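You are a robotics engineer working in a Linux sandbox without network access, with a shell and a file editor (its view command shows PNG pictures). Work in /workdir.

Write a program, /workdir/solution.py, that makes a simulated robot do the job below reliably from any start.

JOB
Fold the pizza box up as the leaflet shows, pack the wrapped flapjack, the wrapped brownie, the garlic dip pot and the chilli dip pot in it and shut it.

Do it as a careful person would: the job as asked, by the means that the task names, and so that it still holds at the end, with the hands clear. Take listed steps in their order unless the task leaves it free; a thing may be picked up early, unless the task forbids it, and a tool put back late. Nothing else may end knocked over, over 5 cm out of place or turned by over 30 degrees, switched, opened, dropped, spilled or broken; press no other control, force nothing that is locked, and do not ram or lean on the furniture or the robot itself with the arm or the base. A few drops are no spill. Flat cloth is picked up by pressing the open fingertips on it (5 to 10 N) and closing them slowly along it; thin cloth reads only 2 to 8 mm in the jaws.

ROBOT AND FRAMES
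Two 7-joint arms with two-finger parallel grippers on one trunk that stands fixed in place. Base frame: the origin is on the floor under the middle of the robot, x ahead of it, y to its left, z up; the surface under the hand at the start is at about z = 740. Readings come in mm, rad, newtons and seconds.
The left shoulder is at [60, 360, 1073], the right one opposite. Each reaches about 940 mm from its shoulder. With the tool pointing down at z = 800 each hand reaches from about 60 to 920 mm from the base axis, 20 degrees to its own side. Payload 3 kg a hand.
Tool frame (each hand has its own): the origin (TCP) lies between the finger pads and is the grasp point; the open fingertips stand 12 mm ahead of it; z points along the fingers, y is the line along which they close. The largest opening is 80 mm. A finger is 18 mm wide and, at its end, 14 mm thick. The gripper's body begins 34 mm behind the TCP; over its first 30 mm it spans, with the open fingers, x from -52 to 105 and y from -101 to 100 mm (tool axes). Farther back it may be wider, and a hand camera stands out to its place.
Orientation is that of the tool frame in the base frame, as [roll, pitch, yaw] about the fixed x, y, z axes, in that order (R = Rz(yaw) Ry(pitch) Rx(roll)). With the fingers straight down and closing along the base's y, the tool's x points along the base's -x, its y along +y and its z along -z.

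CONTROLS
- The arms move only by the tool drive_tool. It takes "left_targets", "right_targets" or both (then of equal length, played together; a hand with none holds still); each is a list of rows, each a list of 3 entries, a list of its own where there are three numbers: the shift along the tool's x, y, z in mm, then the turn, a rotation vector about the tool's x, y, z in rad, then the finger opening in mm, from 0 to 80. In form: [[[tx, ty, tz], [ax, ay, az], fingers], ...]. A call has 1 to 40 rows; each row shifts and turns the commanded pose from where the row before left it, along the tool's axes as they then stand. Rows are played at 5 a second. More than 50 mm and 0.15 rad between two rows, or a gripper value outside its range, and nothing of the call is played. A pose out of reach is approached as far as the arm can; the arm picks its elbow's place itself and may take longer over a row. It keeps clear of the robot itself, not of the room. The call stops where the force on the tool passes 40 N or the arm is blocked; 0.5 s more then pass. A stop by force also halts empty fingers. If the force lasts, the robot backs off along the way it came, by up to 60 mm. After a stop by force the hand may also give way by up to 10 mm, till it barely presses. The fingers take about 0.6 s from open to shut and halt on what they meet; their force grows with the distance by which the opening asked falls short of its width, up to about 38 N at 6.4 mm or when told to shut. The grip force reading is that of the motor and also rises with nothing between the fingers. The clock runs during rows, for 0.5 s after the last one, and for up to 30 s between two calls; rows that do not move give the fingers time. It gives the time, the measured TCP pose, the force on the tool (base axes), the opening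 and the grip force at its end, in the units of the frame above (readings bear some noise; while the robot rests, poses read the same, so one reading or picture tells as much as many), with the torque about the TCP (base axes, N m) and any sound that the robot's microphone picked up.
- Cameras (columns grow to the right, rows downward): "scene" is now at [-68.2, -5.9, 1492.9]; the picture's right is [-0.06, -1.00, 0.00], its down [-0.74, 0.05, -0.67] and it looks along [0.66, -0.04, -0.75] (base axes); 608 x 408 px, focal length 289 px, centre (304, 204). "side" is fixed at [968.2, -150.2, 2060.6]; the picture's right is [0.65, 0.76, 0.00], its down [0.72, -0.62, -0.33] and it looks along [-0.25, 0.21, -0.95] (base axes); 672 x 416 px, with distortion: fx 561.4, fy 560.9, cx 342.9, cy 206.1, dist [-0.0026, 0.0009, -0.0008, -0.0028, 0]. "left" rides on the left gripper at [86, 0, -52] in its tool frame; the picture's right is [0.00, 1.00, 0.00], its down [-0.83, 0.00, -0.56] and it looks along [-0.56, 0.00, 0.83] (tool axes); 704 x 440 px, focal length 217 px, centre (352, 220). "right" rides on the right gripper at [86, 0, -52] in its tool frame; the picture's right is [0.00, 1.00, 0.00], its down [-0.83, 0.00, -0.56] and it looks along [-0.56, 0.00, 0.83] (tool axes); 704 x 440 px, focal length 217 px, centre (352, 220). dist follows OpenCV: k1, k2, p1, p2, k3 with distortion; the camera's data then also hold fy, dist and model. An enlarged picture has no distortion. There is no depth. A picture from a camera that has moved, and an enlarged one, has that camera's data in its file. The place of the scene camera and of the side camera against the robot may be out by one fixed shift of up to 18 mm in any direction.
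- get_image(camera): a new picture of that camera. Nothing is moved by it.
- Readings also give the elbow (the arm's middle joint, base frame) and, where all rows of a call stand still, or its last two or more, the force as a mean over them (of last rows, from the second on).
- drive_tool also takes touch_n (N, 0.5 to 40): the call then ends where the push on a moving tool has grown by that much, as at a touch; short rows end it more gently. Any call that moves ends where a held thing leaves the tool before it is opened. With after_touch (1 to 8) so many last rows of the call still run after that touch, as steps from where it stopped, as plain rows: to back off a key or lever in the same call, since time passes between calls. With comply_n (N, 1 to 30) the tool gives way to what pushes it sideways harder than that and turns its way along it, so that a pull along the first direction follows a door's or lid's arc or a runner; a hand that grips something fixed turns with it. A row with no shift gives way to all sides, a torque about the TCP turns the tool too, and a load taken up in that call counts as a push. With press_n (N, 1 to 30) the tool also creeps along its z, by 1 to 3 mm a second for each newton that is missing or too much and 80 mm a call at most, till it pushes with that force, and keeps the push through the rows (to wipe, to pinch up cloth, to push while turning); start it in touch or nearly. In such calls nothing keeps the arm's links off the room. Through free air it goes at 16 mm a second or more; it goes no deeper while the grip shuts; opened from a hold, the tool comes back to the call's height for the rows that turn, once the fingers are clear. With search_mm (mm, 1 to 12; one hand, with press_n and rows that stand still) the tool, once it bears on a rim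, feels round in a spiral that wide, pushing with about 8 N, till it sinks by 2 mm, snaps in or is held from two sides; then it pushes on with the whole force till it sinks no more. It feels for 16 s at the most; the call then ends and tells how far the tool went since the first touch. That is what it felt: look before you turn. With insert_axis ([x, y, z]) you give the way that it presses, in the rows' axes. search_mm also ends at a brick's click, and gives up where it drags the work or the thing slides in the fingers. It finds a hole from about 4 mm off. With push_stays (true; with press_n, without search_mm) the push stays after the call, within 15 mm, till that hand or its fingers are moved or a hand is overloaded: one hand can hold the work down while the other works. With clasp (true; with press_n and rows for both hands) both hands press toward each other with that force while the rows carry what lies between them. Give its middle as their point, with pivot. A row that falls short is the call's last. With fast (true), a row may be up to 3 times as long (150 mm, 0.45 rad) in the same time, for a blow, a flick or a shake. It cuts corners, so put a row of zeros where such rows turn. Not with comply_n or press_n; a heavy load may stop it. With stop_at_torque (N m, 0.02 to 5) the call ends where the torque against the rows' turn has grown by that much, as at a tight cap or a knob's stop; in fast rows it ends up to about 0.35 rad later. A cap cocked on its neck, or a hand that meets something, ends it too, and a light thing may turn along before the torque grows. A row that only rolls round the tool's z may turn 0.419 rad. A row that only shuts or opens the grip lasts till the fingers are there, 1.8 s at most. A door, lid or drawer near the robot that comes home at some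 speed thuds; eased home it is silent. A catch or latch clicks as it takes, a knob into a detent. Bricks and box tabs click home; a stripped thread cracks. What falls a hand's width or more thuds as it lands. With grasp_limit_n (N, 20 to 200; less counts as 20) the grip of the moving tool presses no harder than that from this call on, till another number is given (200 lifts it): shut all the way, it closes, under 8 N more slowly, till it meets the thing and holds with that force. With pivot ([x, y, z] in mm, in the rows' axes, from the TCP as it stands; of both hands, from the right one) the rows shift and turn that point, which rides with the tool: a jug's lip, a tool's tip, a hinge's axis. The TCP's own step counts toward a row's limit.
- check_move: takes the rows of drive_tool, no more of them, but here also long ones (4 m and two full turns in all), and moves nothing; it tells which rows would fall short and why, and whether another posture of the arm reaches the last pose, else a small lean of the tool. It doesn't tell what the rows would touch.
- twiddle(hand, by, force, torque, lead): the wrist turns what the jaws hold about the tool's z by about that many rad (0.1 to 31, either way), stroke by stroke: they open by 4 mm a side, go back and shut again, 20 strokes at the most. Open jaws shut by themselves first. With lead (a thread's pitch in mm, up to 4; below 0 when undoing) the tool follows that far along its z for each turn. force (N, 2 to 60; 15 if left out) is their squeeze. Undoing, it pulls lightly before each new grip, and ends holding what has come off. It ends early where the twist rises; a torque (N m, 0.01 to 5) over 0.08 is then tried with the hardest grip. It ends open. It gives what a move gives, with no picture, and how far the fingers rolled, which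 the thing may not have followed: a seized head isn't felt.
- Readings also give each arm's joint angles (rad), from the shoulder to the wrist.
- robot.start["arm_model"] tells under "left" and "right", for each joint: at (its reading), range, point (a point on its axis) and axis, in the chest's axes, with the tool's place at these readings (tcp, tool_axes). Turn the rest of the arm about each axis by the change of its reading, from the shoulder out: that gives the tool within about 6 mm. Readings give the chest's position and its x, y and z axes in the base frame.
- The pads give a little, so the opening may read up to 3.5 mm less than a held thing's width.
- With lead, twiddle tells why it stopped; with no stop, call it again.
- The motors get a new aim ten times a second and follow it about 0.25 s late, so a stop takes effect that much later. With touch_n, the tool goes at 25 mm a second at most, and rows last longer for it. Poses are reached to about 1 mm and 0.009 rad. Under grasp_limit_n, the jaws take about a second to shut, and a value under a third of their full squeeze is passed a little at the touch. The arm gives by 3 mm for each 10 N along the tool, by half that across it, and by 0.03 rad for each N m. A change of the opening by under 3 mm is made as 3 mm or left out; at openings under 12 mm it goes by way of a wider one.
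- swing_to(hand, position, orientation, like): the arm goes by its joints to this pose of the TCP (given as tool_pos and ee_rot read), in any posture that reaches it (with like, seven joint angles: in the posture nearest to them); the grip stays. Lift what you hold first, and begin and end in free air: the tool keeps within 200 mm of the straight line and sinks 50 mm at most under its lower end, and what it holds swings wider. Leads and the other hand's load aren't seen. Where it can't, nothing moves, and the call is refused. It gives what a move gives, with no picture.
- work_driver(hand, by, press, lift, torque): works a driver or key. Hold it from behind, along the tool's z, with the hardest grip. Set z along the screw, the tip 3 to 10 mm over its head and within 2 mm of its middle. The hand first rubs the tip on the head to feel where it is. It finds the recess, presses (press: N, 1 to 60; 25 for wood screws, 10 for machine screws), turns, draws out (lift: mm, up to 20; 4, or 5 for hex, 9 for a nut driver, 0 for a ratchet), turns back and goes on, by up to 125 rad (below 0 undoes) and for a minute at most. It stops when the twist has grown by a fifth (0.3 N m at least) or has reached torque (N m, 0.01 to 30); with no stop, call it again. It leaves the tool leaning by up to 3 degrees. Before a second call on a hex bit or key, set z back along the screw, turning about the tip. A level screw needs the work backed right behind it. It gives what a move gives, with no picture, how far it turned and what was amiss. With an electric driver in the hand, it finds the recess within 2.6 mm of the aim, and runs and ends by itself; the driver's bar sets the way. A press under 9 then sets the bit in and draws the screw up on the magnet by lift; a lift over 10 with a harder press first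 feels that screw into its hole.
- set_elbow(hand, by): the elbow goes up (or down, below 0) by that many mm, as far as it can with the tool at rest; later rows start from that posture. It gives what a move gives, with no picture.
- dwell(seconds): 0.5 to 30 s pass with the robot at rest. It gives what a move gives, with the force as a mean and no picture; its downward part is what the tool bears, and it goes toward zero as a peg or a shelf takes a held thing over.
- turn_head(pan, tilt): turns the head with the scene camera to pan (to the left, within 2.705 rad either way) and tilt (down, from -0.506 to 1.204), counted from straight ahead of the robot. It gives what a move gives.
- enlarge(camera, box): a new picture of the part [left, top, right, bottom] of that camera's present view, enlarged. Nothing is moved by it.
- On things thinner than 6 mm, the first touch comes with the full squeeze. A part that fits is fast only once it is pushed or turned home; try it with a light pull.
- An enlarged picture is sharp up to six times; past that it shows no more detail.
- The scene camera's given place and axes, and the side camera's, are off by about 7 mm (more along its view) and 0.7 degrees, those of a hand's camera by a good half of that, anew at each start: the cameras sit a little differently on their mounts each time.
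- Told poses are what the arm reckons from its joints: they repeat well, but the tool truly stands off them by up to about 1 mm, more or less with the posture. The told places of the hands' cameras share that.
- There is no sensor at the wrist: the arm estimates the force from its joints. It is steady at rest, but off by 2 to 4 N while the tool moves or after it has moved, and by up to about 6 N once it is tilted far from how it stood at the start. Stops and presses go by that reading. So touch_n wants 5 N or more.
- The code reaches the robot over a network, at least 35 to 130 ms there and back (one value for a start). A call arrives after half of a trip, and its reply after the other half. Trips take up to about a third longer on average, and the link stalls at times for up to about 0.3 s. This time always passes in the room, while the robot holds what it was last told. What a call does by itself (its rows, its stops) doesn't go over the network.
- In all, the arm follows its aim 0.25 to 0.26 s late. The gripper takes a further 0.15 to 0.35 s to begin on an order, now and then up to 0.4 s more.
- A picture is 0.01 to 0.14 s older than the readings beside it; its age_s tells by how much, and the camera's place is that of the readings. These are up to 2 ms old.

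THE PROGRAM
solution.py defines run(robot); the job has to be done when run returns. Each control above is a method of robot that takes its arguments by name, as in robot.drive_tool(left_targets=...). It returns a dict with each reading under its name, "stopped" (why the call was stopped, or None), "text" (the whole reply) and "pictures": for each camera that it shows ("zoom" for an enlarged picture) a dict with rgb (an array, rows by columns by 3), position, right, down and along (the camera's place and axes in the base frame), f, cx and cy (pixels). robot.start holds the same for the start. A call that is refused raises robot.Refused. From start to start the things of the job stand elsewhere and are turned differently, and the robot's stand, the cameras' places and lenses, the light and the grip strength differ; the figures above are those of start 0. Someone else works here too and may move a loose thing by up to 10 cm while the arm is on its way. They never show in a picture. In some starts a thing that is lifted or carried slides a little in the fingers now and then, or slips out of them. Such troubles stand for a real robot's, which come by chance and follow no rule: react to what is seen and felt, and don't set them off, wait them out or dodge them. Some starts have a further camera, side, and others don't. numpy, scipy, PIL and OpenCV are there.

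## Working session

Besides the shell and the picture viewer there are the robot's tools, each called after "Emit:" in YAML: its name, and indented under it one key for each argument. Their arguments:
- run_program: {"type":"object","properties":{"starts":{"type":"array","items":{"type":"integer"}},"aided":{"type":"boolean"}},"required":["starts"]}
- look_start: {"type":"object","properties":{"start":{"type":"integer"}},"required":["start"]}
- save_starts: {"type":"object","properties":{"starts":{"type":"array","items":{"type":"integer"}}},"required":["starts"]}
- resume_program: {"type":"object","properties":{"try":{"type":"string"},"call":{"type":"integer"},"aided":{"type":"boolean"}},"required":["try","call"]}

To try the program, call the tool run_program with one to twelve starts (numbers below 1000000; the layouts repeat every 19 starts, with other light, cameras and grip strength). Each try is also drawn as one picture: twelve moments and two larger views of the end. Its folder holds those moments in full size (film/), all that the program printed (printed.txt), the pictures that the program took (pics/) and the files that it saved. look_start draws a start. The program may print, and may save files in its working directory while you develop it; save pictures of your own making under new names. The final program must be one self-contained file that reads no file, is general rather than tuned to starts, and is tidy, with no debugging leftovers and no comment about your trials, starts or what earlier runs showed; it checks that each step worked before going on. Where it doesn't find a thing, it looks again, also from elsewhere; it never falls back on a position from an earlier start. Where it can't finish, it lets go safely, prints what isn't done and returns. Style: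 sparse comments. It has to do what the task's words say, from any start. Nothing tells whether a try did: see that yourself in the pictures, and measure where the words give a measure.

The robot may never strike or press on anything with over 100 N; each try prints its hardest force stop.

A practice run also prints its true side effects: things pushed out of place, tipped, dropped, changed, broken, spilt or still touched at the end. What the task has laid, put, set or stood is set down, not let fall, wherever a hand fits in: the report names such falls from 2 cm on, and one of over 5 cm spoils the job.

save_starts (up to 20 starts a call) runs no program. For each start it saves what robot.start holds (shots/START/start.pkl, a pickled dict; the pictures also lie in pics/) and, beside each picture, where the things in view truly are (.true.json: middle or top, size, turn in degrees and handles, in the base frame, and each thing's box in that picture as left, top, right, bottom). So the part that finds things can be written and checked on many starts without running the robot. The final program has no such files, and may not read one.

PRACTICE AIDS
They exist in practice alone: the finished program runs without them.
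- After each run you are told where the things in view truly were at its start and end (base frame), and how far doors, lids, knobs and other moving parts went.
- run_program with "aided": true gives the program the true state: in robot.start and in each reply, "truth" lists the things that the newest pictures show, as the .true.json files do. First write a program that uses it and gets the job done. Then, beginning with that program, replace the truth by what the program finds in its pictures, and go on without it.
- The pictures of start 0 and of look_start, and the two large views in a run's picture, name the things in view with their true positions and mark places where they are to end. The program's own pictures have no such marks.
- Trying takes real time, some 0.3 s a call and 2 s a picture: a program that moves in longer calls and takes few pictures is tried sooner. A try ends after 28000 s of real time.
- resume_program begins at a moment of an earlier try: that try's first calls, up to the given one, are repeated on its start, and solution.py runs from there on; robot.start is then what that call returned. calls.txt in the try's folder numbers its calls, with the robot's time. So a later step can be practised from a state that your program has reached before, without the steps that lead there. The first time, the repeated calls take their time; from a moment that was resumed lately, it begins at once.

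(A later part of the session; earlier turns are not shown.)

```bash
cd /workdir && cat src/f_job.py
```

```text
FINGERS = np.array([(x * (8.7 + .04 * k), y * (14 + .22 * k), -k) for x in (1, -1) for y in (1, -1) for k in (0, 24)])


class Job(Bench):
    def angle(self, crease):
        return self.box.fold.get(crease, 0)

    def expect(self, angles):
        self.box = self.box.bent(angles)

    def raise_side(self, side):
        """One hand holds the base; the other prises the side up by its edge and bends it well over."""
        arms, worker, holder = self.arms, *HANDS[::side]
        wide, upright, pad = 39.3, down(-10 * side), (-8.5, -40 * side, 12)

        def crease(box):
            return box.sub(91.5 * side, -72, 90 - 90 * side)

        def arc(angle, radius, lean=0, rise=0):
            return crease(self.box)((radius * cos(angle), 0, radius * sin(angle) + rise), rot_y(lean) @ upright, 80, pad)
        self.approach({holder: lambda box: crease(box)((-116, 0, 8), down(180, 18), 0),
                       worker: lambda box: crease(box)((wide + 12, 0, 12), upright, 80, pad)})
        arms.press([holder], 20)
        push = 8
        if self.angle(('side', side)) < 8:
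            arms.go({worker: [arc(0, wide + 6, rise=4)] + [arc(0, wide + d, rise=-2) for d in (5, 0, -push)] + STILL},
                    step=5)
            for _ in range(4):
                lack = 20 - arms.force(worker) @ crease(self.box).axes[:, 0]
                if lack < 2:
                    break
                push += min(4, lack / 1.7)
                arms.go({worker: [arc(0, wide - push, rise=-2)] + STILL * 2})
            arms.go({worker: [arc(a, wide - push, rise=.4 * push * sin(a)) for a in np.linspace(3.5, 35, 10)]})
            arms.go({worker: [arc(25, wide), arc(15, wide + 6), arc(0, wide + 6, rise=3)]}, step=12)
        push *= .7
        way = [arc(0, wide - d, rise=-1) for d in (-1, push / 2, push)] + [arc(a, wide - push, rise=-1) for a in (6, 12, 18)]
        way += [arc(26, wide - push, 2, -3), arc(34, wide - .8 * push, 6, -5), arc(43, wide - 5, 11, -6),
                arc(52, wide - 4, 16, -6)]
        arms.go({worker: way + [arc(a, wide - 7, 20) for a in np.linspace(62, 148, 8)]})
        for top in range(152, 173, 4):
            arms.go({worker: [arc(top, wide - 7, 20)] + STILL * 2})
            if arms.load(worker) > 19:
                break
        arms.wait(4)
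        arms.go({worker: [arc(a, wide - 7, 20) for a in np.linspace(top - 15, 65, 4)] + [arc(46, 54, 20)]})
        self.expect({('side', side): 90, ('front ear', side): -28, ('back ear', side): -28})

    def fold_ears(self, ear):
        arms, end = self.arms, 1 if ear == 'back ear' else -1
        worker, holder = HANDS[::end]
        sides = [side for side in (1, -1) if self.angle((ear, side)) < 72]

        def pushing(box, side, angle, gap=0):
            turn = end * side
            rotation = down(90 * turn, 10)
            along, out = vec(-sin(angle), turn * cos(angle), 0), vec(cos(angle), turn * sin(angle), 0)
            tip = (6, 0, 16) + 33 * along + (1.4 + gap - (FINGERS @ rotation.T @ out).min()) * out
            return box.sub(91.5 * side, 93.3 * end, 90 - 90 * side)(tip, rotation, 0)
        self.approach({holder: lambda box: box((0, -55 * end, 8), down(-90 * end, 12), 0),
                       worker: lambda box: pushing(box, sides[0], -25, 8)})
        arms.press([holder], 12)
        for side in sides:
            if side != sides[0]:
                arms.travel({worker: pushing(self.box, side, -25, 8)}, 65)
            arms.go({worker: [pushing(self.box, side, a) for a in np.linspace(-15, 154, 10)]})
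            arms.wait(4)
            arms.go({worker: [pushing(self.box, side, a, gap) for a, gap in ((135, 0), (110, 0), (85, 3))]})
            self.expect({(ear, side): 90})

    def tip_over(self, tip, rotation, crease, angle):
        """Pinches a wall and tips the box over a crease of its base, which bends that crease against the table."""
        def tipped(a, sink=0):
            frame = self.box.hinged(vec(0, crease, CARD / 2), rot_x(-np.sign(crease) * a))
            p, goal, _ = frame(tip, rotation)
            return p - (0, 0, sink), goal, None
        self.approach({'left': lambda box: box(tip, rotation, 36)})
        self.pinch('left', tipped(0))
        angles = np.linspace(0, angle, int(angle / 7) + 2)
        self.arms.go({'left': [tipped(a, 1) for a in angles[1:]]})
        self.arms.wait(3)
        self.arms.go({'left': [tipped(a) for a in angles[-2::-1]] + [(None, None, 36)] + STILL})

    def ease_front(self):
        self.tip_over((92, -30, 14), down(90), -96.5, 32)
        self.expect({'front': 12})

    def hold_base(self, goal):
        self.approach({'left': lambda box: box((30, 62, 8), down(90, 18), 0), 'right': goal})
        self.arms.press(['left'], 18)

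    def raise_front(self):
        wide, start = 83.5, self.angle('front')

        def pushing(box, x, z):
            return box.sub(-20, -96.5, -90)((x, 0, z), down(0, 7), 0, (-8.7, 0, 12))

        def arc(box, angle, gap=-4):
            return pushing(box, wide * cos(angle) + gap, max(3, wide * sin(angle) - 16))
        self.hold_base(lambda box: arc(box, start, 12))
        way = [arc(self.box, a) for a in np.linspace(start, 75, 9)] + [pushing(self.box, 0, 68)]
        self.arms.go({'right': way}, step=8)
        self.arms.wait(2)
        self.arms.go({'right': [pushing(self.box, x, z) for x, z in ((38, 65), (68, 65), (74, 100))]}, step=15)
        self.expect({'front': 46})

    def roll_front(self, x):
        """The back of one finger stands the wall up and tips it over; the jaws then close on it."""
        arms, start = self.arms, self.angle('front')

        def pad(box, out, z, opening=50, lean=0):
            return box.sub(x, -96.5, -90)((out, 0, z), down(-90, lean, 0), opening, (0, opening / 2, 12))

        def edge(box, angle, gap=0):
            return pad(box, 83.5 * cos(angle) + 14 + gap, 83.5 * sin(angle) - 11)

        def astride(lean, opening, z=21.5):
            return self.box.sub(x, -96.5, -90)((-3.4, 0, z - lean * .08), down(-90, -lean, 0), opening, (0, 0, 4))
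        self.hold_base(lambda box: edge(box, start, 12))
        self.glance(['right'])
        box = self.box
        arms.go({'right': [edge(box, a) for a in np.linspace(start, 68, 3)] + [pad(box, 30, 77), pad(box, 15, 81)]},
                step=10)
        way = [pad(box, 14 - 41 * sin(a) + 1.4 * cos(a), 40.5 + 41 * cos(a) + 1.4 * sin(a), 50, a / 6)
               for a in (10, 20, 30, 40, 48, 55)]
        arms.go({'right': way + [pad(box, -31, 55, 50, 12), pad(box, -39.5, 40, 50, 12)]}, step=7)
        for a in (15, 30, 45, 55, 65, 75, 85):
            out, lean = -6.8 - 32.5 * cos(a) - 1.4 * sin(a), 12 * max(0, 1 - a / 65)
            z = 40.5 - 32.5 * sin(a) + 1.4 * cos(a) - np.interp(a, (55, 75), (4, 0))
            arms.go({'right': [pad(box, out, z, (2.5 - out + 3 * (a < 20)) / cos(lean), lean)]}, step=6)
            if arms.load('right') > 28:
                raise Trouble('the wall jams')
        self.pinch('right', astride(0, 0, 17))
        self.expect({'front': 89.5, 'top': 80, 'inner': 99})
        arms.go({'left': arms.up('left', 60) + [box((30, 220, 100), down(90, 18))]})
        arms.clicks = 0
        for lean in (4, 8, 12, 16, 20):
            arms.go({'right': [astride(lean, 0)] + STILL * 2})
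            if arms.clicks > 1:
                break
        arms.go({'right': [astride(lean, 30)] + STILL + [astride(0, 30, 60)]})

    def raise_back(self):
        self.tip_over((0, -93.1, 16), down(180), 96.5, 90)
        self.expect({'back': 32})

    def on_lid(self, box, x, y, opening, turn=0):
        """The left hand in line with the lid, or with its flap turned by so much."""
        lid = box.bent({'flap': turn}).panels['flap']
        return lid((x, y, CARD / 2), rot_x(-90) @ down(180), opening)

    def fold_wing(self, side):
        """The left hand holds the lid; a finger of the right one pushes the wing over and flat."""
        arms = self.arms

        def pad(box, x, z):
            return box.panels['lid']((side * (86.5 + x), 270, CARD / 2 + z), down(-90, 15, 90 - 90 * side), 80,
                                     (0, -40 * side, 12))

        def edge(a, push):
            return pad(self.box, 31.5 * cos(a) - 8 * sin(15) - push * cos(15), 31.5 * sin(a) - 8 * cos(15) + push * sin(15))

        def face(a, radius=25):
            return pad(self.box, radius * cos(a) + 1.4 * sin(a), radius * sin(a) - 1.4 * cos(a))
        self.approach({'left': lambda box: self.on_lid(box, 50 * side, 385, 50), 'right': lambda box: pad(box, 50, 70)})
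        arms.go({'left': [self.on_lid(self.box, 50 * side, 305, 50)]})
        self.pinch('left', self.on_lid(self.box, 50 * side, 305, 0))
        arms.go({'right': [edge(0, -8)]})
        arms.go({'right': [edge(0, 0), edge(0, 3)] + STILL}, step=4)
        arms.go({'right': [edge(a, 3) for a in (4, 8, 16, 24, 24, 34, 46, 58, 70, 70)]
                 + [face(a) for a in (90, 105, 120, 135, 150, 160)]})
        for z in (4, -1, -4, -7, -10):
            arms.go({'right': [pad(self.box, -24, z)] + STILL})
            if arms.load('right') > 14:
                break
        arms.wait(1)
        arms.go({'right': [face(160), face(135), face(110), face(85, 27), pad(self.box, 15, 45), pad(self.box, 15, 80)]})
        arms.go({'left': [(None, None, 50)] + STILL + [self.on_lid(self.box, 50 * side, 385, 50)]})
        self.expect({('wing', side): 98})

    def fold_flap(self):
        """Bends it part of the way only: it has to spring against the front wall to keep the lid shut."""
        start = self.angle('flap')
        self.approach({'left': lambda box: self.on_lid(box, 0, 385, 40, start)})
        self.arms.go({'left': [self.on_lid(self.box, 0, 330.3, 40, start)]})
        self.pinch('left', self.on_lid(self.box, 0, 330.3, 0, start))
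        self.arms.go({'left': [self.on_lid(self.box, 0, 330.3, 0, a) for a in np.linspace(start, 112, 15)[1:]]})
        self.arms.wait(4)
        self.arms.go({'left': [self.on_lid(self.box, 0, 330.3, 0, a) for a in np.linspace(112, 66, 7)[1:]]
                      + [(None, None, 24)] + STILL + [self.on_lid(self.box, 0, 380, 24, 66)]})
        self.expect({'flap': 64})

    def grip_heading(self, name):
        """Bars are taken across; pots so that the fingers keep clear of the other food."""
        item, others = self.food[name], [other for key, other in self.food.items() if key != name]
        if not FOOD[name].round:
            return 260 + wrap(item.yaw - 260, 180)

        def merit(heading):
            fingers = item.origin + np.outer((45, -45), (-sin(heading), cos(heading), 0))
            return min(65, *[np.linalg.norm(fingers - other.origin, axis=1).min() for other in others]) \
                - abs(heading - 250) / 20
        return max(range(180, 341, 10), key=merit)

    def pack(self, name):
        arms, food, wide = self.arms, FOOD[name], FOOD[name].size[1]

        def above(z, opening):
            return Frame(self.food[name].origin, np.eye(3))((0, 0, z), down(self.grip_heading(name)), opening)

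        def in_box(z, opening=None):
            return self.box((*food.spot[:2], z), down(food.spot[2] + 180), opening)
        self.find_food(name)
        arms.travel({'left': self.parked('left'), 'right': above(75, wide + 14)}, 100)
        item = self.see_food(name, self.food[name], (BOARD, 0))
        if item is None:
            raise Trouble('it is not where it was')
        self.food[name] = item
        arms.go({'right': [above(50, None), above(6, None)]}, step=20)
        arms.go({'right': [(None, None, 0)] + STILL * 2}, grasp_limit_n=20)
        arms.go({'right': arms.up('right', 64)}, step=20)
        if not wide - 12 < arms.opening('right') < wide + 5:
            raise Trouble('it is not in the jaws')
        arms.travel({'right': in_box(64)}, 64)
        self.glance(['right'])
        arms.go({'right': [in_box(64), in_box(22)] + STILL * 2}, step=15)
        free = arms.force('right')[2]
        for z in (17, 13, 9):
            arms.go({'right': [in_box(z)] + STILL * 2})
            if arms.force('right')[2] - free > 6:
                break
        arms.go({'right': [(None, None, arms.opening('right') + 9)] + STILL * 2})
        arms.go({'right': [in_box(50), in_box(90)]}, step=25, grasp_limit_n=200)
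        self.food[name] = Frame(self.box.point((*food.spot[:2], CARD)), self.box.axes @ rot_z(food.spot[2]))
        item = self.see_food(name, self.food[name], (CARD,))
        if item is None or np.linalg.norm(item.origin - self.food[name].origin) > 7:
            raise Trouble('it does not lie in its place')
        self.packed.add(name)

    def lid_pose(self, box, back, lid, y, lean, opening=0, shift=0):
        """The left hand's forward finger on the outside of the lid, with these angles at the creases."""
        outer = 14 * (90 - lid > lean)
        spot = box.local(box.bent({'back': back, 'lid': lid}).panels['lid'].point((0, y + outer * (opening > 0), 0)))
        return box(spot + (0, shift, 0), down(180, lean, 90), opening, (0, -opening / 2 - outer, 12))

    def lower_lid(self):
        """The left hand brings the lid down while the right one first holds the box, then tucks the flap in."""
        arms, back, lid = self.arms, self.angle('back'), self.angle('lid')

        def wall(box, opening):
            return box((-91.5, -58, 24), down(270, 18), opening)

        def behind(back, lid, lean, y=305):
            return self.lid_pose(self.box, back, lid, y, lean)

        def astride(lid, lean=26, shift=3):
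            return self.lid_pose(self.box, 90, lid, 205.6, lean, 80, shift)

        def tucking(y, z=50):
            return self.box((0, y, z), down(270, 20), 0, (-8.7, 0, 12))
        self.approach({'left': lambda box: self.lid_pose(box, back + 3, lid, 400, 30), 'right': lambda box: wall(box, 20)})
        self.pinch('right', wall(self.box, 0))
        arms.go({'left': [behind(back - 8, lid, 53, 350), behind(back - 8, lid, 53)]})
        arms.go({'left': [behind(a, lid, np.interp(a, (40, 90), (53, 45))) for a in np.linspace(back, 90, 9)]
                 + [behind(90, a, 45) for a in np.linspace(lid, max(lid, 32), 5)[1:]]})
        lid = max(lid, 32) + 3
        arms.go({'left': [behind(90, lid - 2, 42, 289), behind(90, lid - 1, 38, 254),
                          self.lid_pose(self.box, 90, lid, 205.6, 34, 40), astride(lid, 32, 0)] + STILL}, step=20)
        arms.go({'right': [wall(self.box, 20)] + STILL})
        arms.go({'right': [self.box((-91.5, -72, 70), down(270, 20)), self.box((-60, -190, 80), down(270, 20), 0),
                           tucking(-160, 60)]})
        arms.go({'left': [astride(a, np.interp(a, (35, 60), (32, 26)), np.interp(a, (35, 70), (0, 3)))
                          for a in np.linspace(lid, 77, 8)[1:]] + STILL})
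        arms.go({'right': [tucking(-115)]})
        arms.go({'right': [tucking(-82)]}, step=5)
        arms.go({'left': [astride(a) for a in (79, 81, 83, 85)] + STILL})
        arms.go({'right': [tucking(-100), tucking(-120, 75)]}, step=12)
        arms.go({'right': [tucking(-60, 80), tucking(-60, 62)]})
        arms.go({'right': [tucking(-60, 47)]}, step=4)
        arms.go({'left': [astride(65, shift=12), self.box((0, 120, 130), down(180, 25, 90))]})
        arms.wait(3)
        arms.go({'right': [tucking(-60, 58)]}, step=4)
        self.expect({'back': 87, 'lid': 93, 'flap': 86})

    def let_go(self):
        """Opens the jaws a little and draws both hands back along their fingers."""
        arms = self.arms
        with suppress(Trouble):
            arms.go({hand: [(None, None, arms.opening(hand) + 14)] + STILL * 2 for hand in HANDS}, grasp_limit_n=200)
        for hand in HANDS:
            p, rotation = arms.aim[hand]
            with suppress(Trouble):
                arms.go({hand: [(p - 50 * rotation[:, 2], None, None)]}, step=15)

    def steps(self):
        """Each step: its name, the room it needs, its action and the angles at which its creases should rest."""
        return [
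            *[(f'{name} side up', FOR_SIDES, partial(self.raise_side, side), {('side', side): (78, 105)})
              for name, side in (('first', 1), ('second', -1))],
            *[(f'{ear}s in', FOR_WALLS, partial(self.fold_ears, ear), {(ear, 1): (72, 110), (ear, -1): (72, 110)})
              for ear in ('back ear', 'front ear')],
            ('front wall eased', FOR_WALLS, self.ease_front, {'front': (7, 100)}),
            ('front wall up', FOR_WALLS, self.raise_front, {'front': (33, 100)}),
            ('front wall rolled over', FOR_WALLS, partial(self.roll_front, -49), {'front': (80, 100)}),
            ('back wall up', FOR_LID, self.raise_back, {'back': (24, 100)}),
            *[(f'{name} wing in', FOR_LID, partial(self.fold_wing, side), {('wing', side): (88, 125)})
              for name, side in (('first', 1), ('second', -1))],
            ('flap in', FOR_LID, self.fold_flap, {'flap': (50, 100)}),
            *[(f'{name} packed', FOR_LID, partial(self.pack, name), {}) for name in FOOD],
            ('lid shut', FOR_LID, self.lower_lid, {'back': (80, 100), 'lid': (82, 105)}),
        ]

    def carry_out(self, name, needs, action, angles):
        """Tries the step until the cameras show that it has worked."""
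        for _ in range(4):
            try:
                self.settle(needs)
                action()
                if not angles:
                    return True
            except Trouble as trouble:
                print(f'{name}: {trouble}')
                self.let_go()
            self.survey(*angles)
            if angles and all(low < self.angle(crease) < high for crease, (low, high) in angles.items()):
                return True
        return False

    def start(self):
        self.packed = set()
        self.calibrate()
        for name in FOOD:
            self.find_food(name)
        self.survey()


def run(robot):
    job = Job(robot)
    steps = job.steps()
    try:
        job.start()
        while steps and job.carry_out(*steps[0]):
            del steps[0]
    except Lost as thing:
        print(f'Cannot find {thing}.')
    except (Trouble, robot.Refused) as trouble:
        print(f'Stopped: {trouble}')
    if steps:
        job.let_go()
        print('Not done: ' + ', '.join(step[0] for step in steps))
    else:
        print('The box is folded, packed and shut.')
```

```bash
cd /workdir && cat fake2.py && cat head.py && cat L L2 mk.sh && cat mont.py && ls runs | tail -20
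```

```text
"""dry run of src/ with perfect vision: python3 fake2.py 7,9 [v]"""
import sys,glob
exec(open('fake.py').read().split("if __name__")[0])
SRC=''.join(open(f).read() for f in sorted(glob.glob('src/[a-f]_*.py')))
open('/tmp/sol.py','w').write(SRC)
G={}; exec(compile(SRC,'solution.py','exec'),G)
Job,Arms,Box,Frame,View=[G[k] for k in('Job','Arms','Box','Frame','View')]
def setup(n,quiet):
    f=Fake(n,quiet); j=Job(f); T={t['name']:t for t in f.start['truth']}; t=T['pizza box']
    V={c:View(c,f.start['pictures'][c],np.eye(3) if c=='scene' else j.arms.pose(c)[1],np.zeros(6),None,G['robot_solids'](j.arms,c)) for c in ('scene','left','right')}
    j.box=Box((*t['centre'][:2],t['yaw']),{}); b=G['search'](V['scene'],j.box,[t['yaw']])
    G['fit'](list(V.values()),b,errors=j.errors,reaches=(30,22,16,10,6,4,3))
    j.food={k:Frame.flat(*T[k]['centre'][:2],T[k]['yaw'],750) for k in G['FOOD']}; j.packed=set()
    j.table.update(V['scene'],j.box,j.food.values())
    j.glance=lambda h:None; j.find_food=lambda n:j.food[n]; j.see_food=lambda n,g,f:g
    def survey(*a):
        x,y=np.clip(j.box.origin[:2],(500,40),(570,260)); j.arms.travel(j.overhead(x,y),j.clear_height())
    j.survey=survey
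    def press(hands,n): j.arms.go({h:[(j.arms.aim[h][0]-(0,0,3),None,None)] for h in hands})
    j.arms.press=press; j.pinch=lambda h,g,*a:j.arms.go({h:[(*g[:2],0)]})
    j.arms.opening=lambda h:44; j.arms.load=lambda h:20; j.arms.force=lambda h:np.array([0,0,0.])
    return f,j
if __name__=='__main__':
  for n in sys.argv[1].split(','):
    f,j=setup(int(n),len(sys.argv)<3 or (2 if sys.argv[2]=='q' else 0))
    for x,turn in ((480,0),(600,175),(540,90)): j.arms.travel(j.overhead(x,140,turn),200)
    last=j.box.place; o=[f'{n}: {last.round()}']
    for step in j.steps():
        j.carry_out(*step)
        if np.abs(j.box.place-last).max()>1: last=j.box.place; o.append(f'{step[0]} {last.round()} m{j.table.margin(step[1],last[None])[0]:.0f}')
    print(*o,'| time',round(f.t),'calls',f.n,'low',f.low.round(),'issues',len(f.issues))
_LOG=open('log.txt','w'); _JL=open('joints.txt','w')
def print(*a):
    _LOG.write(' '.join(str(x) for x in a)+'\n'); _LOG.flush()
def jlog(n,r):
    if 'left_joint angles' in r: _JL.write(' '.join(map(str,[n,*r['left_joint angles'],*r['right_joint angles'],r['left_opening'],r['right_opening']]))+'\n'); _JL.flush()
#!/bin/bash
d=$(ls -d runs/* | tail -1); cut -c1-${1:-190} $d/log.txt
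#!/bin/bash
./L ${1:-220} | sed -E 's/ e\[[^]]*\]//g; s/\((l|r) F\[[^]]*\]\)//; s/ +/ /g; s/\[ /[/g' | grep -v -E '\] press|^resync|^$'
#!/bin/bash
cat "$@" > solution.py
import sys,glob,os
from PIL import Image
d=sorted(glob.glob('runs/*'))[-1] if not os.path.isdir(sys.argv[1]) else sys.argv.pop(1)
fs=[f for a in sys.argv[1:] for f in sorted(glob.glob(f'{d}/{a}.png'))]
n=len(fs);c=1 if n==1 else 2 if n<=4 else 3 if n<=9 else 4
w=int(os.environ.get('W',640 if c<3 else 520 if c==3 else 440));h=int(w*.62)
M=Image.new('RGB',(w*c,h*((n+c-1)//c)))
from PIL import ImageDraw
for k,f in enumerate(fs):
    i=Image.open(f).resize((w,h),Image.LANCZOS);ImageDraw.Draw(i).text((4,4),os.path.basename(f)[:-4],fill=(255,255,0));M.paste(i,((k%c)*w,(k//c)*h))
M.save('v/a.png');print(d,n)
032_start13
033_start7
034_start7
035_start7
036_start7
037_start7
038_start7
039_start7
040_start7
041_start7
042_start7
043_start7
044_start7
045_start7
046_start7
047_start7
048_start7
049_start7
050_start7
051_start7
```

```bash
cd /workdir && cat kin.py && cat fake.py && cat lib1.py
```

```text
class Arm:
    def __init__(s,start,h):
        m=start['arm_model'][h]; C=A(start['chest axes']).T; o=A(start['chest position'])
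        s.h=h; s.at=A(m['at']); s.lo,s.hi=A(m['range']).T
        s.pt=A(m['point'])@C.T+o; s.ax=A([unit(a) for a in A(m['axis'])@C.T])
        s.p0=C@A(m['tcp'])+o; s.R0=Rot.from_matrix(C@A(m['tool_axes']).T).as_matrix()
        s.K=A([[[0,-a[2],a[1]],[a[2],0,-a[0]],[-a[1],a[0],0]] for a in s.ax]); s.K2=s.K@s.K
    def fk(s,q):
        R=np.eye(3); t=np.zeros(3); P=np.empty((7,3)); X=np.empty((7,3)); d=q-s.at
        E=np.eye(3)+np.sin(d)[:,None,None]*s.K+(1-np.cos(d))[:,None,None]*s.K2
        for i in range(7):
            P[i]=R@s.pt[i]+t; X[i]=R@s.ax[i]; R=R@E[i]; t=P[i]-R@s.pt[i]
        return R@s.p0+t,R@s.R0,P,X
    def ik(s,p,R,q,n=30):
        q=A(q,float); mid=(s.lo+s.hi)/2; half=(s.hi-s.lo)/2
        for k in range(n):
            p1,R1,P,X=s.fk(q); e=np.r_[(p-p1)/300,rvec(R@R1.T)]
            J=np.vstack([np.cross(X,p1-P).T/300,X.T]); Ji=J.T@np.linalg.inv(J@J.T+1e-4*np.eye(6))
            u=(q-mid)/half; g=-np.sign(u)*np.clip(abs(u)-.9,0,1)
            dq=Ji@e+(g-Ji@(J@g))*(k<n-4); q=np.clip(q+dq*min(1,.4/(abs(dq).max()+1e-9)),s.lo,s.hi)
            if np.linalg.norm(e)<3e-4: break
        p1,R1,P,X=s.fk(q)
        return q,np.linalg.norm(p-p1)+300*np.linalg.norm(rvec(R@R1.T)),np.minimum(q-s.lo,s.hi-q).min()
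    def swivel(s,q,by):
        """move along the arm's self-motion; positive turns joint 3 up"""
        p,R,_,_=s.fk(q)
        for _ in range(int(abs(by)/.05)):
            p1,_,P,X=s.fk(q); n=np.linalg.svd(np.vstack([np.cross(X,p1-P).T/300,X.T]))[2][-1]
            q=s.ik(p,R,q+n*np.sign(n[2]*by)*.05,5)[0]
        return q
"""kinematic dry run of solution.py: reach, joint margins, hand-hand and hand-table clearance"""
import sys,pickle,json,glob,os,copy
exec(open('lib0.py').read()); exec(open('kin.py').read())
from scipy.spatial import cKDTree
def boxpts(lo,hi,d=8):
    ax=[np.linspace(l,h,max(2,int((h-l)/d)+1)) for l,h in zip(lo,hi)]
    G=np.stack(np.meshgrid(*ax,indexing='ij'),-1); m=np.zeros(G.shape[:3],bool)
    m[[0,-1]]=True;m[:,[0,-1]]=True;m[:,:,[0,-1]]=True
    return G[m]
def cyl(c,a,r,l0,l1,d=10):
    a=unit(a);u=unit(np.cross(a,[.3,.5,.8]));v=np.cross(a,u);o=[]
    for l in np.linspace(l0,l1,int(abs(l1-l0)/d)+2):
        for t in np.linspace(0,6.283,int(6.283*r/d),endpoint=False): o.append(c+a*l+r*(u*np.cos(t)+v*np.sin(t)))
    return A(o)
BODY=np.vstack([boxpts((-20,-101,-44),(20,100,-34)),boxpts((-27,-103,-105),(27,100,-44)),boxpts((-52,-15,-76),(-30,15,-38)),
   boxpts((-14,-15,-14),(14,15,14),5)@Ry(-34).T+A([92,0,-62]),boxpts((30,-6,-92),(85,6,-66)),cyl(A([0,0,0.]),[0,0,1],44,-105,-160)])
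def fingers(g):
    o=[]
    for z,th,w in ((12,14,8.7),(6,14.5,9),(0,15.5,9),(-6,17,9),(-13,19,9.5),(-20,22,10),(-27,24,10.5),(-34,26,10.5)):
        for s in(1,-1):
            for y in np.linspace(0,th,4):
                for x in(-w,0,w):o.append([x,s*(g/2+y),z])
    return A(o)
def armpts(arm,q):
    p,R,P,X=arm.fk(q);z=R[:,2];w=P[5];t=p-207*z;e=P[3];f=X[4]*np.sign(X[4]@(w-e));y=-X[5] if arm.h=='left' else X[5]
    o=[(t+z*l,46) for l in(-45,-20,5,30,55)]+[(w+(t-w)*.5,50)]+[(w+y*l,50) for l in(-5,25,55,82)]
    o+=[(w+y*85-f*l,36) for l in(40,75,110,145)]+[(w+y*50-f*180,45)]+[(w-f*l,58) for l in(215,250,290,330)]
    return o+[(e+X[3]*l,62) for l in(-60,0,60)]
class Fake:
    class Refused(Exception): pass
    def __init__(s,n,quiet=False):
        s.start=pickle.load(open(f'shots/{n}/start.pkl','rb'));T={}
        for f in glob.glob(f'shots/{n}/pics/*.true.json'):
            for t in json.load(open(f))['things']: T[t['name']]=t
        s.start['truth']=list(T.values()); s.t=0; s.n=0; s.quiet=quiet; s.issues=[]
        s.arm={h:Arm(s.start,h) for h in('left','right')}; s.q={h:A(s.start[h+'_joint angles']) for h in s.arm}
        for h,v in zip(s.arm,os.environ.get('SW','0,0').split(',')): s.q[h]=s.arm[h].swivel(s.q[h],float(v))
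        s.low=np.full(4,999.)
        s.cmd={h:s.arm[h].fk(s.q[h])[:2] for h in s.arm}; s.g={h:80 for h in s.arm}
    def reply(s,**k):
        r={'stopped':None,'text':'','t':round(s.t,1),'pictures':{},'truth':[dict(t,now=50) if 'now' in t else t for t in s.start['truth']]}
        for h in s.arm:
            p,R=s.cmd[h]; r[h+'_tool_pos']=p.tolist(); r[h+'_ee_rot']=Rot.from_matrix(R).as_euler('xyz').tolist(); r[h+'_ft_force']=[0,0,0]; r[h+'_opening']=s.g[h]; r[h+'_joint angles']=s.q[h].tolist(); r[h+'_finger_force']=0; r[h+'_ft_torque']=[0,0,0]
        r.update(k); return r
    def clear(s):
        H={};S={}
        for h in s.arm:
            p,R=s.cmd[h]; H[h]=np.vstack([BODY,fingers(s.g[h])])@R.T+p; S[h]=armpts(s.arm[h],s.q[h])
        K={h:cKDTree(H[h]) for h in H}
        hh=K['left'].query(H['right'],distance_upper_bound=150)[0].min()
        ha=min(K[a].query(c)[0]-r for a,b in(('left','right'),('right','left')) for c,r in S[b])
        aa=min(np.linalg.norm(c-d)-r-u for c,r in S['left'] for d,u in S['right'])
        tb=min(min(H[h][:len(BODY),2].min(),min(c[2]-r for c,r in S[h])) for h in H)-740
        return A([min(hh,150),ha,aa,tb])
    def drive_tool(s,left_targets=None,right_targets=None,**kw):
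        rows={h:v for h,v in(('left',left_targets),('right',right_targets)) if v}; n=len(list(rows.values())[0]); s.n+=1
        assert 1<=n<=40
        we={h:0 for h in rows};wm={h:(9,0) for h in rows};c=np.full(4,999.)
        for i in range(n):
            for h in rows:
                d,a,g=rows[h][i]; p,R=s.cmd[h]; assert np.linalg.norm(d)<=50 and np.linalg.norm(a)<=(.419 if abs(a[0])+abs(a[1])+np.linalg.norm(d)<1e-9 else .15) and 0<=g<=80
                s.cmd[h]=(p+R@A(d),R@rv(a)); s.g[h]=g
                s.q[h],e,m=s.arm[h].ik(*s.cmd[h],s.q[h],12); we[h]=max(we[h],e); q=s.q[h]
                wm[h]=min(wm[h],(m,1+np.argmin(np.minimum(q-s.arm[h].lo,s.arm[h].hi-q))))
            if i%2==0 or i==n-1: c=np.minimum(c,s.clear())
        s.t+=n*.2+.6; s.low=np.minimum(s.low,c)
        bad=max(we.values())>2 or c[0]<15 or c[1]<10 or c[2]<5 or c[3]<4 or min(m[0] for m in wm.values())<.08
        f=sys._getframe(1); ls=[]
        while f and f.f_code.co_filename=='solution.py': ls.append(f'{f.f_code.co_name}:{f.f_lineno}'); f=f.f_back
        msg=f"{'!!' if bad else '  '} call {s.n} {'<'.join(ls[1:4])} "+' '.join(f"{h[0]}: err {we[h]:.0f} j{wm[h][1]} {wm[h][0]:.2f}" for h in rows)+f' hh,ha,aa,table {c.round(0)}'
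        if bad: s.issues.append(msg)
        if (bad and s.quiet<2) or not s.quiet: sys.stdout.write(msg+'\n')
        return s.reply()
    def swing_to(s,hand,position,orientation,like=None):
        s.n+=1; s.t+=3; s.cmd[hand]=(A(position),Rot.from_euler('xyz',orientation).as_matrix()); s.q[hand],e,m=s.arm[hand].ik(*s.cmd[hand],A(like),40); assert e<2; return s.reply()
    def dwell(s,seconds): s.t+=seconds; return s.reply()
    def turn_head(s,**k): return s.reply()
    def get_image(s,camera): return s.reply(pictures={camera:s.start['pictures'][camera]})
    def enlarge(s,camera,box): return s.reply(pictures={'zoom':s.start['pictures'][camera]})
if __name__=='__main__':
    src=open('solution.py').read(); os.makedirs('/tmp/fk',exist_ok=True)
    for n in sys.argv[1].split(','):
        os.chdir('/workdir'); f=Fake(int(n),quiet=len(sys.argv)<3); os.chdir('/tmp/fk'); G={'FAKE':True}; exec(compile(src,'solution.py','exec'),G); G['run'](f); print(n,'time',round(f.t),'calls',f.n,'low',f.low.round(),'issues',len(f.issues))
import numpy as np, cv2
from scipy.spatial.transform import Rotation as Rot
from PIL import Image
np.set_printoptions(precision=1,suppress=True,linewidth=200)
A=np.array
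def rv(v): return Rot.from_rotvec(np.asarray(v,float)).as_matrix()
def rvec(R): return Rot.from_matrix(R).as_rotvec()
def Rx(d): return rv([np.radians(d),0,0])
def Ry(d): return rv([0,np.radians(d),0])
def Rz(d): return rv([0,0,np.radians(d)])
def sin(d): return np.sin(np.radians(d))
def cos(d): return np.cos(np.radians(d))
def unit(v): v=np.asarray(v,float); return v/np.linalg.norm(v)
def wrap(d): return (d+180)%360-180
DOWN=np.diag([-1.,1,-1])
HANDS=('left','right'); OTHER={'left':'right','right':'left'}
TIP=(0,0,12)
def T(head,lean=0,toward=None):
    R=Rz(head+180)@DOWN
    if toward is None: toward=head
    return Rz(toward)@Ry(lean)@Rz(-toward)@R
def project(c,P):
    d=np.asarray(P,float)-c['position']; z=d@c['along']
    return np.stack([c['cx']+c['f']*(d@c['right'])/z,c['cy']+c['f']*(d@c['down'])/z],-1)
class Frame:
    def __init__(s,o,yaw): s.o=A(o,float); s.yaw=yaw; s.R=Rz(yaw)
    def pt(s,p): return s.o+np.asarray(p,float)@s.R.T
    def loc(s,P): return (np.asarray(P,float)-s.o)@s.R
    def sub(s,x,y,yaw=0): return Frame(s.pt((x,y,0)),s.yaw+yaw)
    def __call__(s,p,R,g=None,at=TIP):
        R=s.R@R
        return (s.pt(p)-R@A(at,float),R,g)
STILL=[(None,None,None)]
class Bot:
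    def __init__(s,robot):
        s.robot=robot; s.r=robot.start; s.cmd={}; s.grip={}; s.n=0; s.F=Frame((0,0,0),0)
        for h in HANDS:
            s.cmd[h]=s.pose(h); s.grip[h]=float(np.clip(round(s.r[h+'_opening']),0,80))
    def pose(s,h): return A(s.r[h+'_tool_pos'],float),Rot.from_euler('xyz',s.r[h+'_ee_rot']).as_matrix()
    def point(s,h,at=TIP): p,R=s.pose(h); return p+R@A(at,float)
    def force(s,h): return A(s.r.get(h+'_mean force',s.r[h+'_ft_force']))
    def rows(s,h,way,step,turn):
        p,R=s.cmd[h]; g=s.grip[h]; out=[]
        for q,Q,g2 in way:
            q=p if q is None else q; Q=R if Q is None else Q; g=g if g2 is None else g2
            v=rvec(R.T@Q); n=max(1,int(np.ceil(max(np.linalg.norm(q-p)/step,np.linalg.norm(v)/turn)-1e-6)))
            out+=[[((R@rv(v*i/n)).T@(q-p)/n).tolist(),(v/n).tolist(),float(g)] for i in range(n)]
            p,R=q,Q
        return out,(p,R),g
    def go(s,ways,step=45,turn=.145,log=None,**kw):
        rows={};end={}
        for h,w in ways.items(): rows[h],end[h],s.grip[h]=s.rows(h,w,step,turn)
        n=max(len(v) for v in rows.values())
        for h in rows: rows[h]+=[[[0,0,0],[0,0,0],float(s.grip[h])]]*(n-len(rows[h]))
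        for i in range(0,n,40):
            s.n+=1; s.r=s.robot.drive_tool(**{h+'_targets':v[i:i+40] for h,v in rows.items()},**kw)
            jlog(s.n,s.r)
            if s.r['stopped']: break
        for h in rows:
            s.cmd[h]=s.pose(h) if s.r['stopped'] or 'press_n' in kw or 'comply_n' in kw else end[h]
        extra=[l for l in s.r['text'].split('\n') if not l.startswith(('t:','left_','right_','chest','head','left joints','right joints','stops so far'))]
        if log is not None or extra or s.r['stopped']:
            print(f"[{s.n} {s.r['t']}]",log or '',*[f"{h[0]} {s.F.loc(s.point(h))} e{(s.pose(h)[0]-end[h][0])@s.F.R} F{s.force(h)@s.F.R} o{s.r[h+'_opening']:.0f}" for h in rows],*[f"({h[0]} F{s.force(h)@s.F.R})" for h in HANDS if h not in rows and np.linalg.norm(s.force(h))>7],(s.r['stopped'] or '')[:90],extra or '',angles(s))
        if any('out of reach' in e for e in extra): raise RuntimeError(str(extra))
        return s.r['stopped']
    def wait(s,t): s.n+=1; s.r=s.robot.dwell(seconds=t)
    def pic(s,cam,name=None):
        s.n+=1; r=s.robot.get_image(camera=cam); p=r['pictures'][cam]; s.r['truth']=r.get('truth')
        if name: Image.fromarray(p['rgb']).save(name+'.png')
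        return p
    def zoom(s,cam,box,name=None):
        s.n+=1; r=s.robot.enlarge(camera=cam,box=[float(b) for b in box]); p=r['pictures']['zoom']; s.r['truth']=r.get('truth')
        if name: Image.fromarray(p['rgb']).save(name+'.png')
        return p
    def press(s,h,n=26):
        p,R=s.cmd[h]; z=s.F.o[2]+3-(p+R@TIP)[2]
        s.go({h:[(p+[0,0,z+3],R,None)]+[(p+[0,0,z-k],R,None) for k in np.linspace(-1,n/2.4,int(n/5)+2)]+STILL*2},step=5,log='press')
        for _ in range(3):
            lack=n-s.force(h)[2]
            if abs(lack)<3.5 or 'FAKE' in globals(): break
            s.go({h:[(s.cmd[h][0]-[0,0,np.clip(lack/2.3,-4,4)],R,None)]+STILL*2},log='press')
    def rise(s,hands,z):
        way={}
        for h in hands:
            p,R=s.cmd[h]; up=max(0,z-(p+R@TIP)[2])
            way[h]=[(p+[0,0,up*.4],R,None),(p+[0,0,up],R,None)]
        s.go(way)
        for h in hands:
            if np.linalg.norm(s.pose(h)[0]-s.cmd[h][0])>2: print('resync',h,s.pose(h)[0]-s.cmd[h][0]); s.cmd[h]=s.pose(h)
    def turnway(s,h,goal):
        """waypoints to the goal, turning the way the wrist can go"""
        (p,R),(q,Q,g)=s.cmd[h],goal; mid=115 if h=='left' else 245
        a,b=[mid+wrap(np.degrees(np.arctan2(-M[0,1],M[1,1]))+180-mid) for M in(R,Q)]
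        if abs(a-b)<120: return [goal]
        return [((p+q)/2,T((a+b)/2),g),goal]
SH={'left side':'Ls','right side':'Rs','left front ear':'Lfe','right front ear':'Rfe','left back ear':'Lbe','right back ear':'Rbe','front wall':'Fw','wall top':'Top','inner wall':'In','back wall':'Bw','lid':'Lid','left lid wing':'Lw','right lid wing':'Rw','lid flap':'Fl'}
LAST={}
def angles(b,all=False):
    o=[]
    for t in b.r.get('truth') or []:
        k=SH.get(t['name'][10:])
        if k and (abs(t['now']-LAST.get(k,0))>.7 or all): o.append(f"{k}={t['now']}"); LAST[k]=t['now']
        if t['name']=='pizza box':
            v=(*t['centre'],t['yaw'],t['tilt'])
            if all or np.abs(A(v)-LAST.get('box',0)).max()>1.5: o.append(str(v)); LAST['box']=A(v)
    return ' '.join(o)
def true_box(b):
    if 'FAKE' in globals() and 'box' in LAST and b.n: return b.F
    t=[t for t in b.r['truth'] if t['name']=='pizza box'][0]
    b.F=Frame((*t['centre'][:2],740),t['yaw']); LAST.setdefault('box',A((*t['centre'],t['yaw'],t['tilt'])))
    return b.F
def view(b,name,cam='side',at=(0,0,20),size=200):
    c=CAMS.get(cam) or b.pic(cam)
    if cam=='side': CAMS[cam]=c
    P=b.F.pt(at); u,v=project(c,P); w=c['f']*size/((P-c['position'])@c['along']); H,Wd=c['rgb'].shape[:2]
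    b.zoom(cam,[max(0,u-w),max(0,v-w*.62),min(Wd,u+w),min(H,v+w*.62)],name)
CAMS={}
def near(b,name,cam,at,size):
    c=b.pic(cam); P=b.F.pt(at); u,v=project(c,P); w=c['f']*size/((P-c['position'])@c['along']); H,Wd=c['rgb'].shape[:2]
    b.zoom(cam,[max(0,u-w),max(0,v-w*.62),min(Wd,u+w),min(H,v+w*.62)],name)
```

```bash
cd /workdir && python3 - <<'E'
from PIL import Image
M=Image.new('RGB',(1280,824))
for k,n in enumerate(['scene','side','left','right']):
    i=Image.open(f'start0/pics/000_{n}.png').resize((640,412));M.paste(i,((k%2)*640,(k//2)*412))
M.save('v/a.png')
E
(time python3 fake2.py 7 q) 2>&1 | tail -5; cat topmap.py | head -40
```

```text
7: [605. 203.  90.] first side up [560. 210.  90.] m31 back ears in [460. 210.  15.] m36 back wall up [400. 120.   5.] m36 | time 394 calls 196 low [ 1. 13. -6. 21.] issues 5

real	0m8.301s
user	0m7.416s
sys	0m0.682s
import pickle,numpy as np,cv2
from PIL import Image
outs=[]
for s in range(19):
    st=pickle.load(open(f'shots/{s}/start.pkl','rb')); c=st['pictures']['scene']
    ys,xs=np.meshgrid(np.arange(900,-500,-3.5),np.arange(1100,100,-3.5))
    P=np.stack([xs,ys,740+0*xs],-1)-c['position']
    z=P@c['along'];u=c['cx']+c['f']*(P@c['right'])/z;v=c['cy']+c['f']*(P@c['down'])/z
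    o=cv2.remap(c['rgb'],u.astype('f4'),v.astype('f4'),cv2.INTER_CUBIC)
    for x in range(200,1100,100):
        for y in range(-400,900,100): cv2.circle(o,(int((900-y)/3.5),int((1100-x)/3.5)),2 if (y==0 or x==500) else 1,(0,0,255),-1)
    cv2.putText(o,str(s),(5,20),0,.7,(255,255,0),2)
    outs.append(o)
outs.append(outs[0]*0)
Image.fromarray(np.vstack([np.hstack(outs[i:i+5]) for i in range(0,20,5)])).save('v/a.png')
```

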